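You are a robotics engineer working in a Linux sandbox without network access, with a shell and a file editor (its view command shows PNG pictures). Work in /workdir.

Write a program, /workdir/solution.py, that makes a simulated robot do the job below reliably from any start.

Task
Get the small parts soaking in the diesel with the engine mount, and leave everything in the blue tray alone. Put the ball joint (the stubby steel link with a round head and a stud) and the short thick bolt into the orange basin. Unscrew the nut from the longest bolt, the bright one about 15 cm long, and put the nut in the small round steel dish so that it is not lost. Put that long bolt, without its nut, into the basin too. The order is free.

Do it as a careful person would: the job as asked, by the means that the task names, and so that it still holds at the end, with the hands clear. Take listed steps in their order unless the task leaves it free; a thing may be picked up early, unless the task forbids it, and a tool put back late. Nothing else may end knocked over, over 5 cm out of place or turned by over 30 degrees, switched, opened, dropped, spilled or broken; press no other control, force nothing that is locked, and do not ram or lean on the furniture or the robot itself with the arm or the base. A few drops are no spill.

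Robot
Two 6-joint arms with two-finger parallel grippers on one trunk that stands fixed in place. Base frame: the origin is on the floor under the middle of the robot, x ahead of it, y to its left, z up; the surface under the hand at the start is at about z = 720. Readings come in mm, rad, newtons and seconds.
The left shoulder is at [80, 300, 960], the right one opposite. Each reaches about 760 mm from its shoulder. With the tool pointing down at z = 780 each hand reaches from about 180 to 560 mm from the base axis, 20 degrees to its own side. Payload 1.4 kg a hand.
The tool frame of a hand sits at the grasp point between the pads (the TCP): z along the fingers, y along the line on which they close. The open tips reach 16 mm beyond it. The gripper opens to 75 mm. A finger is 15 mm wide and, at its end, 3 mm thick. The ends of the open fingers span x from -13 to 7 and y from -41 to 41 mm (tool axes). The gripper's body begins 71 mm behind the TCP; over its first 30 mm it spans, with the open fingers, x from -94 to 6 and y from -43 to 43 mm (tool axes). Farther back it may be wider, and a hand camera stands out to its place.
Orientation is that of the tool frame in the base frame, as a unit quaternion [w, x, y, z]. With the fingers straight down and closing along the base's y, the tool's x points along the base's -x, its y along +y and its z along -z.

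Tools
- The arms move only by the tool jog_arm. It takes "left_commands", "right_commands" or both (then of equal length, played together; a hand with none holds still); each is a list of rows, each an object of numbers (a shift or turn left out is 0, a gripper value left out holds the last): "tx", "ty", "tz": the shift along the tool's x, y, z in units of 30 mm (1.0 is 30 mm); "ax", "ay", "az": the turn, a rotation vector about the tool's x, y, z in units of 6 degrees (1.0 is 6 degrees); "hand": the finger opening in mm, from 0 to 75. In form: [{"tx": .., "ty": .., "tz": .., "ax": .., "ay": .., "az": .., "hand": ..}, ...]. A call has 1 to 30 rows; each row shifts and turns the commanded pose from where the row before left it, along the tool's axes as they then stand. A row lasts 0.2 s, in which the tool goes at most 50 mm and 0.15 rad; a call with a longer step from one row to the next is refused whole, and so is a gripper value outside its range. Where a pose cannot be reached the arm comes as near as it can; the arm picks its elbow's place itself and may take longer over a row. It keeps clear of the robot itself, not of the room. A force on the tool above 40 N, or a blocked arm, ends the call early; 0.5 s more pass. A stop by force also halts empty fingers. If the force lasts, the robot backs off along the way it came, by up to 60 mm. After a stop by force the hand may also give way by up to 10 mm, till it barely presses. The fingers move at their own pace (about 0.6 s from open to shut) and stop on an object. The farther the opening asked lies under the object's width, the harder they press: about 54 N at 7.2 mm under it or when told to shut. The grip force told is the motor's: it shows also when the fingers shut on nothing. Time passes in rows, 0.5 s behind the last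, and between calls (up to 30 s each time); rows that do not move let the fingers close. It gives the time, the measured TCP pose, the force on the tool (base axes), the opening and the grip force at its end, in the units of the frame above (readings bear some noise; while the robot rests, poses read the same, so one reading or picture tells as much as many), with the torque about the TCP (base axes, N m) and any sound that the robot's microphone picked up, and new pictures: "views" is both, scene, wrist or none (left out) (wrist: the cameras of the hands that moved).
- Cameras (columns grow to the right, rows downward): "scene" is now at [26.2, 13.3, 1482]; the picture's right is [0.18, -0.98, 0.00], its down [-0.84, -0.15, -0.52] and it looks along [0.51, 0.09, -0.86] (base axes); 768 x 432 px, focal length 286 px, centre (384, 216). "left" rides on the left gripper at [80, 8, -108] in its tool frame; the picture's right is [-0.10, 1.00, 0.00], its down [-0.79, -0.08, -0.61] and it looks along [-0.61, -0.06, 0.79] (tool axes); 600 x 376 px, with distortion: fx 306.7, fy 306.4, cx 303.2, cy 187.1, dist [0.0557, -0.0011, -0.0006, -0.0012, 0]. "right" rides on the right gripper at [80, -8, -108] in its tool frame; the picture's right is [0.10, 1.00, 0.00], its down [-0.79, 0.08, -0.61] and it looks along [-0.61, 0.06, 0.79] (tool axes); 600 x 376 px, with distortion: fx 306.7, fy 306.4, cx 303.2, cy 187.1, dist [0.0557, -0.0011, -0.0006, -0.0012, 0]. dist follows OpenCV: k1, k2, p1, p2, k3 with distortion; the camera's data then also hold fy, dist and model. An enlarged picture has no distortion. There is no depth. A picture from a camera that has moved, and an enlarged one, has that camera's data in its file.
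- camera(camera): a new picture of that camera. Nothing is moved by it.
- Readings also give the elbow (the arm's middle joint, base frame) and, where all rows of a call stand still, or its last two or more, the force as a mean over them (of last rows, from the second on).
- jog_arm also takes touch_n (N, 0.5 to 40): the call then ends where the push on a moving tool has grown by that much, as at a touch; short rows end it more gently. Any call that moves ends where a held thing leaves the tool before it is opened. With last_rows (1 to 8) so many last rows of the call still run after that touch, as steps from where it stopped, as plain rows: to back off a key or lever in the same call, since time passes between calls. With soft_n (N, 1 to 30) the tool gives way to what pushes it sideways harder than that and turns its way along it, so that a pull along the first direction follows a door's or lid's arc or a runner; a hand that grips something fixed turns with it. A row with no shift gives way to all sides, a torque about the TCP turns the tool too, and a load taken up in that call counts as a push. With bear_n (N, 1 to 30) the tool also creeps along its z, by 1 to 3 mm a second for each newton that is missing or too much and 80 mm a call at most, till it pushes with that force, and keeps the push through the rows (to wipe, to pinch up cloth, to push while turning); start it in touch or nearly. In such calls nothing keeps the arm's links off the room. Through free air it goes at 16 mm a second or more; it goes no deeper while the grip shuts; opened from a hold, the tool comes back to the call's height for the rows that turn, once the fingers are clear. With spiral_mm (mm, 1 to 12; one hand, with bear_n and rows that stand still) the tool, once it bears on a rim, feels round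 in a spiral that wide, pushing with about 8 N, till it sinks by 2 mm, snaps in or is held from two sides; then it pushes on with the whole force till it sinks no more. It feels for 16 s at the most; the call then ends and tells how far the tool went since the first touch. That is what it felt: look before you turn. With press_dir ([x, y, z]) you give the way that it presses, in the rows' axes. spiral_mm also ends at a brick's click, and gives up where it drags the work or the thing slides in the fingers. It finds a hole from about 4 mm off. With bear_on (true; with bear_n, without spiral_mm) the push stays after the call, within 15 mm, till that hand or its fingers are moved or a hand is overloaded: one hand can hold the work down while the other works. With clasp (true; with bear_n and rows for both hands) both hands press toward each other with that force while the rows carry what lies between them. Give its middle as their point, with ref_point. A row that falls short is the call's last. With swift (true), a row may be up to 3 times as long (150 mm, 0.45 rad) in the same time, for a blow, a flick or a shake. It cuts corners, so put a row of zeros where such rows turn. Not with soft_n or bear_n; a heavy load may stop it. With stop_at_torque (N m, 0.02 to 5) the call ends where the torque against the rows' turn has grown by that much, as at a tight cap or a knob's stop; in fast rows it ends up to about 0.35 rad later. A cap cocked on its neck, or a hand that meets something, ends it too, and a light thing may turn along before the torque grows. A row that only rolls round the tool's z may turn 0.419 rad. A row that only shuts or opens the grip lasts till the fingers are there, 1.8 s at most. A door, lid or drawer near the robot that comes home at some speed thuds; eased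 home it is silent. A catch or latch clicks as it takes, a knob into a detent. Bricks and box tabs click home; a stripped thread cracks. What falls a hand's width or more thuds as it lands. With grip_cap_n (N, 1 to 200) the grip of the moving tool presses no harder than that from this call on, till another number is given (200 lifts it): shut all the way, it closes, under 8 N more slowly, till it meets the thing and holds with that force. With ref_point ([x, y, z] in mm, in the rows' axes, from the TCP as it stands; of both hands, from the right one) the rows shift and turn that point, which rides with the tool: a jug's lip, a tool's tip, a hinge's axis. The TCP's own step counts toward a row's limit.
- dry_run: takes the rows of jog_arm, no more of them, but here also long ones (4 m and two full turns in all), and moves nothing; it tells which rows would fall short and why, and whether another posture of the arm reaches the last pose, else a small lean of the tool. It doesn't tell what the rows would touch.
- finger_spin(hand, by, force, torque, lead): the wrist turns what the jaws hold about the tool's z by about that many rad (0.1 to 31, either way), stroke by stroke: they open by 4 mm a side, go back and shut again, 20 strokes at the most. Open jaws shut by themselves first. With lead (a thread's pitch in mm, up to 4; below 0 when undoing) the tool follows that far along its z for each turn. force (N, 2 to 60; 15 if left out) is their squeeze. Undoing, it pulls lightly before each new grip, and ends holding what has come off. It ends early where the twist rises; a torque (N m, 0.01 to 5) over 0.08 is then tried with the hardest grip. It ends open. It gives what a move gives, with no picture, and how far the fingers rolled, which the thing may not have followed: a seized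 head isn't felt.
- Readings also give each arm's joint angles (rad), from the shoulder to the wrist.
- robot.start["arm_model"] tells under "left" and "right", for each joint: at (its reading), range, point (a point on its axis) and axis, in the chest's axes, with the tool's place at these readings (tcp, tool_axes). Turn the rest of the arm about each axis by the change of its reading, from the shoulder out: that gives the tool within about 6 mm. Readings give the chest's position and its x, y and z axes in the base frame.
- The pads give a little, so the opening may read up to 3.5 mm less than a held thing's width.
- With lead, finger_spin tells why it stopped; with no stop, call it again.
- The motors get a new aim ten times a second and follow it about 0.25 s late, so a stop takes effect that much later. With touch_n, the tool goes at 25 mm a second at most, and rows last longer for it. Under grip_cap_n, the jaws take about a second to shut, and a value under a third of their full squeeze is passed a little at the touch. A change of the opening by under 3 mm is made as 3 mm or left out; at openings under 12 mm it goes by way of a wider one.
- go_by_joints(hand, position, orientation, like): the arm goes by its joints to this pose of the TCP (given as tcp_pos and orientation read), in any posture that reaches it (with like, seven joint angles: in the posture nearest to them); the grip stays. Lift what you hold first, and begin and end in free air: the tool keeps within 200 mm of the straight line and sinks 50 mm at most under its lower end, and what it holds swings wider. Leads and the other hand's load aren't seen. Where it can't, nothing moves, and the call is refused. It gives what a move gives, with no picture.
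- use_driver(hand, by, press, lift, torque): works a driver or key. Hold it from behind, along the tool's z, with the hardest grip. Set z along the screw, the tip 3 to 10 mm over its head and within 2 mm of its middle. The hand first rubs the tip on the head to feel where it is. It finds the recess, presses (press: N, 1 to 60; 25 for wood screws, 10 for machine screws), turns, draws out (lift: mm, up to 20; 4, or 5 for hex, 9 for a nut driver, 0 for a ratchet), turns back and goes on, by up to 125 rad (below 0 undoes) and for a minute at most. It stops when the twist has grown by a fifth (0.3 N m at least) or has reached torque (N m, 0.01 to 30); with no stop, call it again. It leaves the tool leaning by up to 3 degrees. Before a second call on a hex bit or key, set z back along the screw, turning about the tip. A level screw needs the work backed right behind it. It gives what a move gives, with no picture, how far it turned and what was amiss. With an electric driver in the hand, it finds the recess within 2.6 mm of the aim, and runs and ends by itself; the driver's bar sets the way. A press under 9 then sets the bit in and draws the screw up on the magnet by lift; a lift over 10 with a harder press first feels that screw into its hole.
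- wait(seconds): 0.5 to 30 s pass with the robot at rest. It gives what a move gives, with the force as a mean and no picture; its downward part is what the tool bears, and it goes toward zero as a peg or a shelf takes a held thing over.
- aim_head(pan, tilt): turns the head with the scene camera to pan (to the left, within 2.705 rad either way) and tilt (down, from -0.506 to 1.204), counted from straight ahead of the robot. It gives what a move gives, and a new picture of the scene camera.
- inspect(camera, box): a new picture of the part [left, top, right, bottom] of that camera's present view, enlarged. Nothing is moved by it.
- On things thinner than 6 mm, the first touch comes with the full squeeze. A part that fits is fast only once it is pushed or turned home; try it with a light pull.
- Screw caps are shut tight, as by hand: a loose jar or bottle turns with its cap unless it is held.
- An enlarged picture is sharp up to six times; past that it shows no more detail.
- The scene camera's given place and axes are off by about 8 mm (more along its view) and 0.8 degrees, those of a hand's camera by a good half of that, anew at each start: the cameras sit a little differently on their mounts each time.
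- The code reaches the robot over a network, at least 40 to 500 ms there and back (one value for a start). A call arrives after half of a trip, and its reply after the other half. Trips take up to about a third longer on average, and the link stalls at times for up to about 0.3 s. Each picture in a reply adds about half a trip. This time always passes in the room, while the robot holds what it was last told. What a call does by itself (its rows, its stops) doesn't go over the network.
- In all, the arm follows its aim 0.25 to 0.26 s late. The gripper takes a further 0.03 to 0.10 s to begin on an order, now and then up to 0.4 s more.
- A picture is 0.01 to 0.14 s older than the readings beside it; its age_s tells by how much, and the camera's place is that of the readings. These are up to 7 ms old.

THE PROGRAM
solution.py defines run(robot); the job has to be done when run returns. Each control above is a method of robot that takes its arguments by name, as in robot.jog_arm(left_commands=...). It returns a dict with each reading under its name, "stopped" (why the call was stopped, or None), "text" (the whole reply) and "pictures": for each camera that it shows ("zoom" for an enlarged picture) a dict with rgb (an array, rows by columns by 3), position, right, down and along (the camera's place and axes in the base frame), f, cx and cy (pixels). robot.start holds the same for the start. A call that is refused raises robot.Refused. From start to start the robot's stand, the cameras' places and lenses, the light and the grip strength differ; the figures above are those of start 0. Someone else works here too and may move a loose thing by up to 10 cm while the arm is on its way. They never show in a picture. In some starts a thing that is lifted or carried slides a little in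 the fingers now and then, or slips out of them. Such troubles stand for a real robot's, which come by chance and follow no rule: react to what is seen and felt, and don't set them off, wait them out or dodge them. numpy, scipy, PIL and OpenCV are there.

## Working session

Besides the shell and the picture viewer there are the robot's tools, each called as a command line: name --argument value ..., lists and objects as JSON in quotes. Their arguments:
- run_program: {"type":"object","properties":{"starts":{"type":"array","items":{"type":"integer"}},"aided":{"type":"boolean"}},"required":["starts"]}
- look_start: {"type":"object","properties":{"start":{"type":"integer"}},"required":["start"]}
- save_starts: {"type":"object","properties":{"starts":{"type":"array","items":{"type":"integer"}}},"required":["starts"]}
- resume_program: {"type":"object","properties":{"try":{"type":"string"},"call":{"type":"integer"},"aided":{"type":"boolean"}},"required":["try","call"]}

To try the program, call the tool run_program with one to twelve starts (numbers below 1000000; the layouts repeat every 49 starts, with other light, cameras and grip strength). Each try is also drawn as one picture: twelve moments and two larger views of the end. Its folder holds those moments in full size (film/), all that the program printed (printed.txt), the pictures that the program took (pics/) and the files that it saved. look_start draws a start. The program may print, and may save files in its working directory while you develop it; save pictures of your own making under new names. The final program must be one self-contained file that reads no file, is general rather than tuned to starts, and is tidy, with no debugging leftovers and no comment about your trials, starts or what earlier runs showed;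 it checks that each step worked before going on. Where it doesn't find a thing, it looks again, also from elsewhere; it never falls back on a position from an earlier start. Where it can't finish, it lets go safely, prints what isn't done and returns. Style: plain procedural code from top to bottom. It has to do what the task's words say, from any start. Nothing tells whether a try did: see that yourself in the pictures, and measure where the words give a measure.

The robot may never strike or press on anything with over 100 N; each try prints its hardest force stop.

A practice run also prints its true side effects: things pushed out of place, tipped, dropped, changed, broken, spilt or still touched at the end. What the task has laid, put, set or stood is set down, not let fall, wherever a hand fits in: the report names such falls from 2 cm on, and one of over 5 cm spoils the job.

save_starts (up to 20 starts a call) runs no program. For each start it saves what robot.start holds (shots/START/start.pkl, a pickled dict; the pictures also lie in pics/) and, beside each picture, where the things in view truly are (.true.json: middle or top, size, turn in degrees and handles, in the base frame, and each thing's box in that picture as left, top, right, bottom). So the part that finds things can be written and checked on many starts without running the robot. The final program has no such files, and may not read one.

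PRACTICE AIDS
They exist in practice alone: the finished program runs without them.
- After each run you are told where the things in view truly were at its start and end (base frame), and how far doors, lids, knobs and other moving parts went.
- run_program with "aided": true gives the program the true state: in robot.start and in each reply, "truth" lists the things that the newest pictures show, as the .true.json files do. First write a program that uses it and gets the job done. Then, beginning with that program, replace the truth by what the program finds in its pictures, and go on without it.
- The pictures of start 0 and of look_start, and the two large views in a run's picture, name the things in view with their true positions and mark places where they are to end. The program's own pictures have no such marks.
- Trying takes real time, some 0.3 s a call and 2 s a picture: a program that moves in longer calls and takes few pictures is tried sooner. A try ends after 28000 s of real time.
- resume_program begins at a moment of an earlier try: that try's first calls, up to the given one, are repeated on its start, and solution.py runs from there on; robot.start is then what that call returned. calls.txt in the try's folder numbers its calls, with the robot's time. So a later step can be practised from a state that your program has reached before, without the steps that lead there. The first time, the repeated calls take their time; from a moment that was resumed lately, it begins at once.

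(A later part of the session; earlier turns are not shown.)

View /tmp/m.png

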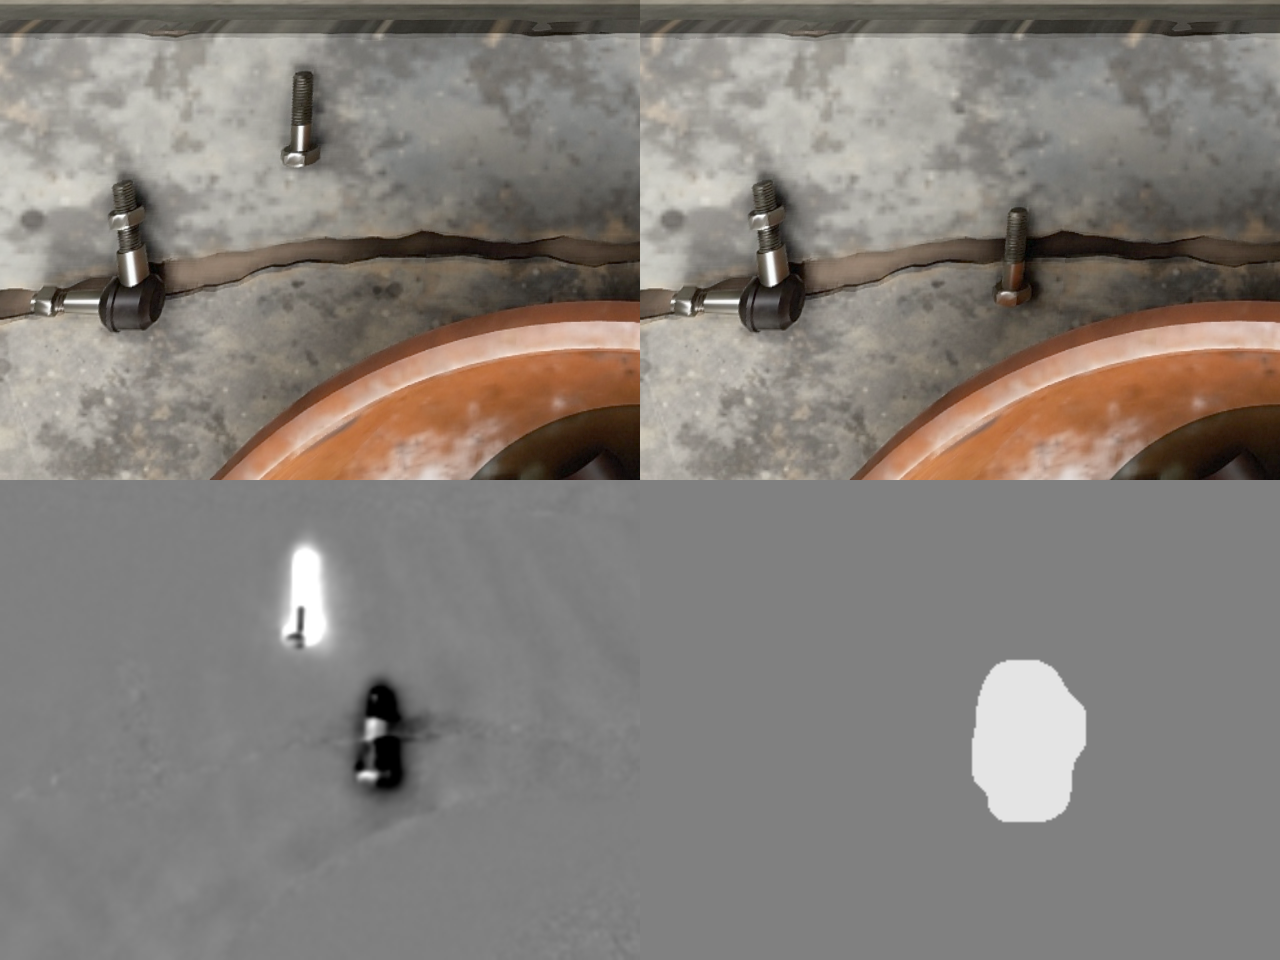

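```bash
cd /workdir; ls; wc -l src/*.py dev/*.py; cat src/10_head.py src/20_arm.py
```

```text
__pycache__
dev
pics
runs
shots
solution.py
src
start0
   138 src/10_head.py
   297 src/20_arm.py
   226 src/30_cam.py
   227 src/40_find.py
   148 src/50_handle.py
   138 src/60_nut.py
   135 src/80_begin.py
    13 dev/a1.py
    34 dev/a2.py
     8 dev/a3.py
    14 dev/a4.py
    40 dev/a5.py
    23 dev/a6.py
    15 dev/a7.py
    13 dev/a8.py
    19 dev/a9.py
    22 dev/c1.py
     7 dev/c2.py
    15 dev/c3.py
    13 dev/c4.py
     8 dev/c5.py
     6 dev/c6.py
    25 dev/d2.py
    12 dev/d3.py
    58 dev/det.py
    32 dev/e1.py
    18 dev/e2.py
     5 dev/e3.py
     7 dev/ed.py
    44 dev/fake.py
     1 dev/full.py
    15 dev/g1.py
    11 dev/g2.py
    12 dev/h1.py
    62 dev/hooks.py
    70 dev/lib0.py
     6 dev/lv.py
    12 dev/mont.py
    29 dev/off.py
    26 dev/p1.py
    32 dev/p2.py
    23 dev/p3.py
  1371 dev/prog.py
    61 dev/reg.py
    16 dev/show.py
    19 dev/t1.py
    11 dev/t2.py
    16 dev/t3.py
    11 dev/t4.py
    12 dev/t5.py
    12 dev/t6.py
    33 dev/t7.py
     6 dev/t8.py
    17 dev/tab.py
    56 dev/tips.py
    33 dev/vis.py
  3733 total
"""Puts the ball joint, the short bolt and the long bolt in the basin, and the long bolt's nut in the dish.

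Lengths are in mm.  A pose is a 4 x 4 matrix in the base frame.
"""
from collections import Counter
from itertools import product

import cv2
import numpy as np
from scipy.ndimage import map_coordinates
from scipy.optimize import least_squares
from scipy.spatial.transform import Rotation

BENCH = 720.0
BENCH_AREA = np.array([250, 750, -560, 560])
HANDS = ("left", "right")
SIDE = {"left": 1, "right": -1}
OTHER = {"left": "right", "right": "left"}
DOWN = np.diag([-1.0, 1.0, -1.0])
UP = np.array([0.0, 0.0, 1.0])
POSE_SCALE = np.array([1, 1, 1, 0.005, 0.005, 0.005])

# The gripper in its tool frame; a finger's y counts outward from its pad.
TIP = 16.0
WRIST_SAG = 0.014
FINGERTIP = np.array([(6, 6.3, -4.3), (6, 2.8, 15.7), (6, 0, 15.7), (-4.6, 0, 15.7), (-14.7, 0.1, 5.7), (-28.7, 0.9, -10.3)])
FINGER_HULL = np.array([(7, -1, 17), (7, 4, 17), (-6, -1, 17), (9, 34, -71), (9, -1, -71), (-94, -1, -71)])
BODY_HULL = np.array([(x, y, -68) for x in (10, -94) for y in (-80, 80)])

# The vessels' walls as (radius, height over the bench), and the engine mount as blocks behind its front plate.
BASIN_WALL = [(85, 4), (98, 9), (120, 19), (140, 31), (180, 75), (215, 137)]
DISH_WALL = [(65, 13), (74, 42)]
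MOUNT_BLOCKS = np.array([[(0, -42, 0), (58, 42, 70)], [(0, -64, 55), (84, 64, 142)]], float)

# The parts as round pieces (from, to, radius, finish) in their own plane, x pointing to the threaded tip;
# the height of that plane when they lie on the bench; where along x they are gripped; their middle.
BOLT = [((-73, 0), (-66.5, 0), 9.3, "hex"), ((-66.5, 0), (45, 0), 5, "smooth"), ((45, 0), (73, 0), 5, "thread")]
HEXAGON = [(6.5 * np.cos(angle), 6.5 * np.sin(angle)) for angle in np.radians(range(0, 361, 60))]
PARTS = {
    "long bolt": {"pieces": BOLT + [((45, 0), (53.4, 0), 9.3, "hex")], "height": 8.5, "grips": (-45, -10, 25), "middle": (0, 0, 0)},
    "bare bolt": {"pieces": BOLT, "height": 7, "grips": (-45, -10, 25), "middle": (0, 0, 0)},
    "short bolt": {"pieces": [((-21, 0), (-14.5, 0), 9.3, "hex"), ((-14.5, 0), (-2, 0), 5, "smooth"),
                              ((-2, 0), (21, 0), 5, "thread")], "height": 7, "grips": (3, 13), "middle": (0, 0, 0)},
    "ball joint": {"pieces": [((0, -12), (0, -7), 11.5, "black"), ((0, -7), (0, 12), 13.5, "black"),
                              ((0, 12), (0, 16), 10, "black"), ((0, 16), (0, 32), 5.7, "smooth"),
                              ((0, 32), (0, 49), 4.5, "thread"), ((0, 37), (0, 45), 7.6, "hex"),
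                              ((10, 0), (27, 0), 6.5, "smooth"), ((27, 0), (58, 0), 5, "thread"),
                              ((37, 0), (45, 0), 8.7, "hex")], "height": 11, "grips": (40,), "middle": (18, 10, 0)},
    "nut": {"pieces": [((-3, 0), (3, 0), 3, "black"), *((a, b, 3.3, "hex") for a, b in zip(HEXAGON, HEXAGON[1:]))],
            "height": 5, "grips": (0,), "middle": (0, 0, 0)},
}
# A finish's grey, and the strength and relative width of its highlight.
FINISHES = {"smooth": (45, 140, 0.45), "thread": (45, 0, 1), "black": (25, 0, 1), "hex": (55, 105, 0.55)}
NUT_WIDTH, THREAD_PITCH = 17.0, 1.5

# The right tool in the long bolt's frame when it holds the bolt from the side, its camera towards the head.
SIDE_GRIP = np.array([[-1.0, 0, 0, -10], [0, 0, -1, 4], [0, -1, 0, 0], [0, 0, 0, 1]])

# Where the parts are to lie in the basin, in the mount's axes: in front of its plate, clear of the emery paper.
SOAKING_PLACES = {"bare bolt": (-19, 5), "ball joint": (-58, -12), "short bolt": (-36, -60)}

# Places on the free bench that both hands reach: x and y from the basin's middle, and the cost of choosing each.
WORK_PLACES = [(x, y, 0.03 * np.hypot(x + 213, y - 270)) for x in (-198, -168) for y in (290, 250, 330, 210)]

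# Views of the bench beside the basin: x and y from the basin's middle, z, and the tool's yaw, pitch and lean.
CALIBRATION_POSES = [(-240, 330, 820, 0, 0, 0), (-220, 330, 930, 0, 10, 0), (-190, 400, 860, -70, 0, 0),
                     (-190, 330, 880, 70, 0, 0), (-210, 420, 880, 0, -15, 25), (-210, 290, 900, 0, -15, -25),
                     (-225, -260, 870, -135, -28, -52)]

# What the program has read, measured and done so far; filled by run().
S = {}


class Setback(Exception):
    """A step did not work."""


# ---------------------------------------------------------------- geometry

def turn(vector):
    return cv2.Rodrigues(np.asarray(vector, float))[0]


def turn_of(matrix):
    return Rotation.from_matrix(matrix).as_rotvec()


def about(axis, degrees):
    return turn(np.eye(3)["xyz".index(axis)] * np.radians(degrees))


def frame(place=(0, 0, 0), axes=np.eye(3)):
    pose = np.eye(4)
    pose[:3, :3], pose[:3, 3] = axes, place
    return pose


def inverse(pose):
    return frame(-pose[:3, :3].T @ pose[:3, 3], pose[:3, :3].T)


def carry(pose, points):
    return np.asarray(points, float) @ pose[:3, :3].T + pose[:3, 3]


def shifted(pose, shift):
    return frame(pose[:3, 3] + shift, pose[:3, :3])


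def backed(pose, distance):
    return pose @ frame((0, 0, -distance))


def nudged(pose, change):
    """The pose shifted by change[:3] and turned about its own origin by change[3:]."""
    return frame(pose[:3, 3] + change[:3], turn(change[3:]) @ pose[:3, :3])


def change_between(a, b):
    return np.r_[b[:3, 3] - a[:3, 3], turn_of(b[:3, :3] @ a[:3, :3].T)]


def distance(a, b):
    return np.linalg.norm(a[:3, 3] - b[:3, 3])


def degrees_between(a, b):
    return np.degrees(np.linalg.norm(change_between(a, b)[3:]))


def unit(vectors):
    return vectors / np.linalg.norm(vectors, axis=-1, keepdims=True)


def heading(vector):
    return np.degrees(np.arctan2(vector[1], vector[0]))


# ---------------------------------------------------------------- arm model

def chain(hand, joints, errors=np.zeros(14)):
    """The tool's pose, the joints' axes and the joints' places.

    The errors are those of the joints' zeros, of the shoulder's place and lean, and the wrist's sag.
    """
    model = S["model"][hand]
    angles = joints + errors[:7] - model["at"]
    angles[4] += errors[13] * np.sin(joints[1] + joints[3] + joints[4])
    axes, places = np.zeros((7, 3)), np.zeros((7, 3))
    rotation, shift = turn(errors[10:13]), S["chest"] + errors[7:10]
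    for i in range(7):
        axes[i], places[i] = rotation @ model["axis"][i], rotation @ model["point"][i] + shift
        rotation = rotation @ turn(model["axis"][i] * angles[i])
        shift = places[i] - rotation @ model["point"][i]
    return frame(rotation @ model["tcp"] + shift, rotation @ model["tool_axes"].T), axes, places


def posture(hand, pose, seed=None, spare=0.1):
    """Joint angles that reach the pose with some travel to spare, or None."""
    model = S["model"][hand]
    if np.linalg.norm(carry(pose, (-44, 0, -165)) - S["chest"] - model["point"][1]) > 620:
        return None
    low, high = model["range"].T + np.outer([1, -1], spare * (np.arange(7) != 2))
    low[3] += 0.3 + 2 * spare
    joints = np.array([0, 0.6, 0, 1.6, 0.5, 1.57, 0]) if seed is None else seed
    for _ in range(25):
        tool, axes, places = chain(hand, joints, S["errors"][hand])
        miss = change_between(tool, pose) * [1, 1, 1, 200, 200, 200]
        if np.linalg.norm(miss) < 0.1:
            return joints
        rate = np.vstack([np.cross(axes, tool[:3, 3] - places).T, 200 * axes.T])
        step = rate.T @ np.linalg.solve(rate @ rate.T + 25 * np.eye(6), miss)
        joints, before = np.clip(joints + step * min(1, 0.5 / np.abs(step).max()), low, high), joints
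        if np.abs(joints - before).max() < 1e-5:
            break
    return None


def joints_of(hand):
    return np.array(S["reading"][hand + "_joint angles"])


def opening(hand):
    return S["reading"][hand + "_gripper_width"]


def read_pose(hand):
    w, x, y, z = S["reading"][hand + "_orientation"]
    return frame(S["reading"][hand + "_tcp_pos"], Rotation.from_quat([x, y, z, w]).as_matrix())


def correction(hand, joints, errors):
    """What takes the pose that the motors report to the pose that the hand really has."""
    return chain(hand, joints, errors)[0] @ inverse(chain(hand, joints)[0])


def hand_pose(hand):
    return correction(hand, joints_of(hand), S["errors"][hand]) @ read_pose(hand)


def held_pose(hand):
    return hand_pose(hand) @ S["in hand"][hand]


# ---------------------------------------------------------------- clearance

def strut(a, b, radius, end_radius=None):
    """Balls (x, y, z, radius) that fill a rod from a to b."""
    count = 2 + int(np.linalg.norm(np.subtract(b, a)) / max(radius, 12))
    return np.linspace([*a, radius], [*b, end_radius or radius], count)


def placed(pose, balls):
    return np.c_[carry(pose, balls[:, :3]), balls[:, 3]]


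def part_balls(name):
    return np.vstack([strut((*start, 0), (*end, 0), radius) for start, end, radius, _ in PARTS[name]["pieces"]])


def load_balls(hand):
    """What the hand holds, in its tool frame."""
    name = S["held"][hand]
    return placed(S["in hand"][hand], part_balls(name)) if name else np.zeros((0, 4))


def gripper_balls(hand, width):
    rods = [strut((-8, -28, -86), (-8, 28, -86), 17), strut((-80, -28, -86), (-80, 28, -86), 17),
            strut((-44, 0, -110), (-44, 0, -165), 36), strut((-15, 0, -120), (80, 0, -118), 10),
            [[88, 8 * SIDE[hand], -118, 22]]]
    for side in (1, -1):
        tip, root = side * (width / 2 + 2), side * (width / 2 + 16)
        rods += [strut((3, tip, 12), (-6, root, -62), 3.5, 14), strut((-3, tip, 12), (-72, root, -62), 3.5, 14),
                 strut((-6, root, -62), (-78, root, -62), 14), strut((-8, 28 * side, -86), (-80, 28 * side, -86), 17)]
    return np.vstack(rods)


def arm_balls(hand, joints, in_tool):
    """The forearm and the wrist in this posture, with balls that ride on the tool."""
    tool, _, places = chain(hand, joints, S["errors"][hand])
    wrist = carry(tool, (-44, 0, -165))
    return np.vstack([placed(tool, in_tool), strut(places[3], places[4], 45),
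                      strut(places[4], places[5], 40), strut(wrist, wrist + 1.5 * (places[5] - wrist), 36)])


def gap_to_bowl(balls, middle, profile):
    """Distances of balls from a wall of revolution, given as (radius, height) corners."""
    points = np.c_[np.linalg.norm(balls[:, :2] - middle, axis=1), balls[:, 2] - BENCH][:, None]
    start, along = np.array(profile[:-1], float), np.diff(profile, axis=0)
    part = np.clip(((points - start) * along).sum(2) / (along ** 2).sum(1), 0, 1)
    return np.linalg.norm(points - start - part[..., None] * along, axis=2).min(1) - balls[:, 3]


def gap_to_mount(balls):
    inside = carry(inverse(S["mount"]), balls[:, :3])
    gaps = [np.linalg.norm(np.maximum(np.maximum(low - inside, inside - high), 0), axis=1) for low, high in MOUNT_BLOCKS]
    return np.min(gaps, axis=0) - balls[:, 3]


def gap_between(some, others):
    return (np.linalg.norm(some[:, None, :3] - others[:, :3], axis=2) - some[:, 3:] - others[:, 3]).min()


def floor_under(points):
    """The height of the bench, or of a vessel's floor, under these points."""
    floor = np.zeros(len(points))
    for middle, profile in ((S["basin"], BASIN_WALL[:4]), (S["dish"], DISH_WALL[:1])):
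        floor += np.interp(np.linalg.norm(points[:, :2] - middle, axis=1), *zip(*profile), right=0)
    return BENCH + floor


def clearance(balls):
    """The least distance of the balls from the room; fingertips and parts may come down to the floor."""
    bulky = balls[balls[:, 3] >= 14]
    return min(gap_to_mount(balls).min(), gap_to_bowl(balls, S["dish"], DISH_WALL).min(),
               gap_to_bowl(balls, S["basin"], BASIN_WALL[3:]).min() - 5,
               (bulky[:, 2] - bulky[:, 3] - floor_under(bulky)).min() + 5)


def room_at(hand, pose, in_tool):
    """The arm's clearance with the tool at this pose; far below zero if it is out of reach."""
    joints = posture(hand, pose)
    return -1000 if joints is None else clearance(arm_balls(hand, joints, in_tool))


# ---------------------------------------------------------------- motion

def act(tool, **arguments):
    try:
        reply = getattr(S["robot"], tool)(**arguments)
    except S["robot"].Refused as refusal:
        raise Setback("%s was refused: %s" % (tool, refusal))
    if "left_tcp_pos" in reply:
        S["reading"] = reply
    return reply


def follow(hand, poses, pace, grip=None, swift=False):
    """Sets the grip, then leads the command through these poses, as the motors count them."""
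    rows, aim = [] if grip is None else [{"hand": float(grip)}], S["aim"][hand]
    for pose in poses:
        change = change_between(aim, pose)
        count = int(max(np.linalg.norm(change[:3]) / pace, np.linalg.norm(change[3:]) / (0.42 if swift else 0.13))) + 1
        for _ in range(count):
            step = np.r_[change[:3] @ aim[:3, :3] / 30, np.degrees(change[3:]) @ aim[:3, :3] / 6] / count
            rows.append(dict(zip(("tx", "ty", "tz", "ax", "ay", "az"), step.tolist())))
            aim = nudged(aim, change / count)
    rows.append({"tz": 0.0})
    for first in range(0, len(rows), 30):
        stopped = act("jog_arm", **{hand + "_commands": rows[first:first + 30]}, swift=swift)["stopped"]
        if stopped:
            S["aim"][hand] = read_pose(hand)
            raise Setback("the %s hand was stopped: %s" % (hand, stopped))
    astray = distance(read_pose(hand), aim) > 25 or degrees_between(read_pose(hand), aim) > 4
    if astray: note("ASTRAY", hand, change_between(read_pose(hand), aim), S["reading"]["text"][:400])
    S["aim"][hand] = read_pose(hand) if astray else aim


def as_read(hand, poses):
    """What the motors will report along this path of true poses."""
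    joints, path = joints_of(hand), []
    for pose in poses:
        joints = posture(hand, pose, joints, spare=0.02)
        if joints is None:
            raise Setback("the %s hand cannot reach a pose that it needs" % hand)
        path.append(inverse(correction(hand, joints, S["errors"][hand])) @ pose)
    return path


def settle(hand, pose, within, tries=4):
    """Takes up the lag of the soft joints, and keeps the allowance for the moves that follow."""
    wanted = as_read(hand, [pose])[0]
    for _ in range(tries):
        if distance(read_pose(hand), wanted) < within and degrees_between(read_pose(hand), wanted) < 1.2:
            break
        follow(hand, [nudged(S["aim"][hand], 0.85 * change_between(read_pose(hand), wanted))], 15)
    S["aim"][hand] = wanted


def line(hand, pose, pace=25, within=None, grip=None):
    follow(hand, as_read(hand, [pose]), pace, grip)
    if within:
        settle(hand, pose, within)


def set_grip(hand, width):
    follow(hand, [], 1, width)
    return opening(hand)


def sweep(start, end):
    return np.linspace(start, end, 2 + int(np.abs(end - start).max() / 0.07))[1:]


def detours(hand, joints):
    """Postures around this one: swung aside, raised or drawn in, or with the tool shifted up and away from the basin."""
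    low, high = S["model"][hand]["range"].T + np.outer([1, -1], 0.03 * (np.arange(7) != 2))
    tool = chain(hand, joints, S["errors"][hand])[0]
    outward, aside = np.r_[unit(tool[:2, 3] - S["basin"]), 0], np.array([0, SIDE[hand], 0])
    shifts = [way + height * UP for way in (0, 45 * outward, 60 * aside, 130 * aside) for height in (30, 90, 170)]
    moved = [posture(hand, shifted(tool, shift), joints, spare=0.03) for shift in shifts]
    return [via for via in moved if via is not None] + [
        np.clip(joints + [swing, shoulder, 0, elbow, -shoulder - elbow, 0, 0], low, high)
        for swing, shoulder, elbow in product((0, 0.15, -0.15), (0, -0.12, -0.25, -0.45), (0, 0.2, -0.12, -0.25, -0.45))]


def plan_way(hand, start, end, margin, retreat):
    """The shortest way, as postures, that keeps the arm and its load clear by the margin (by less near its ends), or None.

    The load comes no nearer to the bench's edge than at the way's ends, but for the retreat.
    """
    in_tool, other_tool = (np.vstack([gripper_balls(h, opening(h)), load_balls(h)]) for h in (hand, OTHER[hand]))
    other_arm = arm_balls(OTHER[hand], joints_of(OTHER[hand]), other_tool)

    def room(joints):
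        balls = arm_balls(hand, joints, in_tool)
        return min(clearance(balls), gap_between(balls, other_arm), (balls[:, 2] - balls[:, 3]).min() - BENCH + 15)

    def clear(way):
        for joints in [*way[2::5], *way]:
            tool = chain(hand, joints)[0]
            if S["held"][hand] and tool[0, 3] < min(at[0, 3] for _, at in ends) - retreat:
                return False
            if room(joints) < min(margin, *[gap - 5 + margin / 150 * distance(at, tool) for gap, at in ends]):
                return False
        return True

    def branches(way):
        longer = [np.vstack([way, sweep(way[-1], via)]) for via in detours(hand, way[-1])]
        return [branch for branch in longer if clear(branch[len(way):])]

    def ways_out(joints):
        ways = branches([joints])
        if ways and room(joints) < margin:
            ways += branches(max(ways, key=lambda way: min(room(way[-1]), margin) - 0.1 * len(way)))
        tracks = [np.array([chain(hand, joints)[0][:3, 3] for joints in way]) for way in ways]
        return [(np.linalg.norm(np.diff(track, axis=0), axis=1).sum(), track[-1], way) for track, way in zip(tracks, ways)]

    ends = [(room(joints), chain(hand, joints)[0]) for joints in (start, end)]
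    if clear(sweep(start, end)):
        return sweep(start, end)
    pairs = [(out + 0.5 * np.linalg.norm(a - b) + back, first, last)
             for (out, a, first), (back, b, last) in product(ways_out(start), ways_out(end))]
    for _, first, last in sorted(pairs, key=lambda pair: pair[0]):
        if clear(sweep(first[-1], last[-1])):
            return np.vstack([first[1:], sweep(first[-1], last[-1]), last[-2::-1]])
    return None


def travel(hand, pose, within=None):
    """Swings the arm to the pose, well clear of everything."""
    end = posture(hand, pose, spare=0.03)
    if end is None:
        raise Setback("the %s hand cannot reach a pose that it needs" % hand)
    for margin, retreat in (45, 8), (35, 8), (30, 25), (25, 200), (18, 200):
        way = plan_way(hand, joints_of(hand), end, margin, retreat)
        if way is not None:
            break
    else:
        raise Setback("there is no clear way for the %s hand" % hand)
    if margin < 45 or len(way) > 40: note("travel", hand, margin, len(way), "top", max(chain(hand, joints)[0][2, 3] for joints in way))
    follow(hand, [chain(hand, joints)[0] for joints in way], 45)
    if within:
        settle(hand, pose, within)


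def parking_pose(hand):
    return frame((300, 520 * SIDE[hand], 960), about("z", 45 * SIDE[hand]) @ DOWN)


def park(hand):
    if distance(hand_pose(hand), parking_pose(hand)) > 40:
        travel(hand, parking_pose(hand))
```

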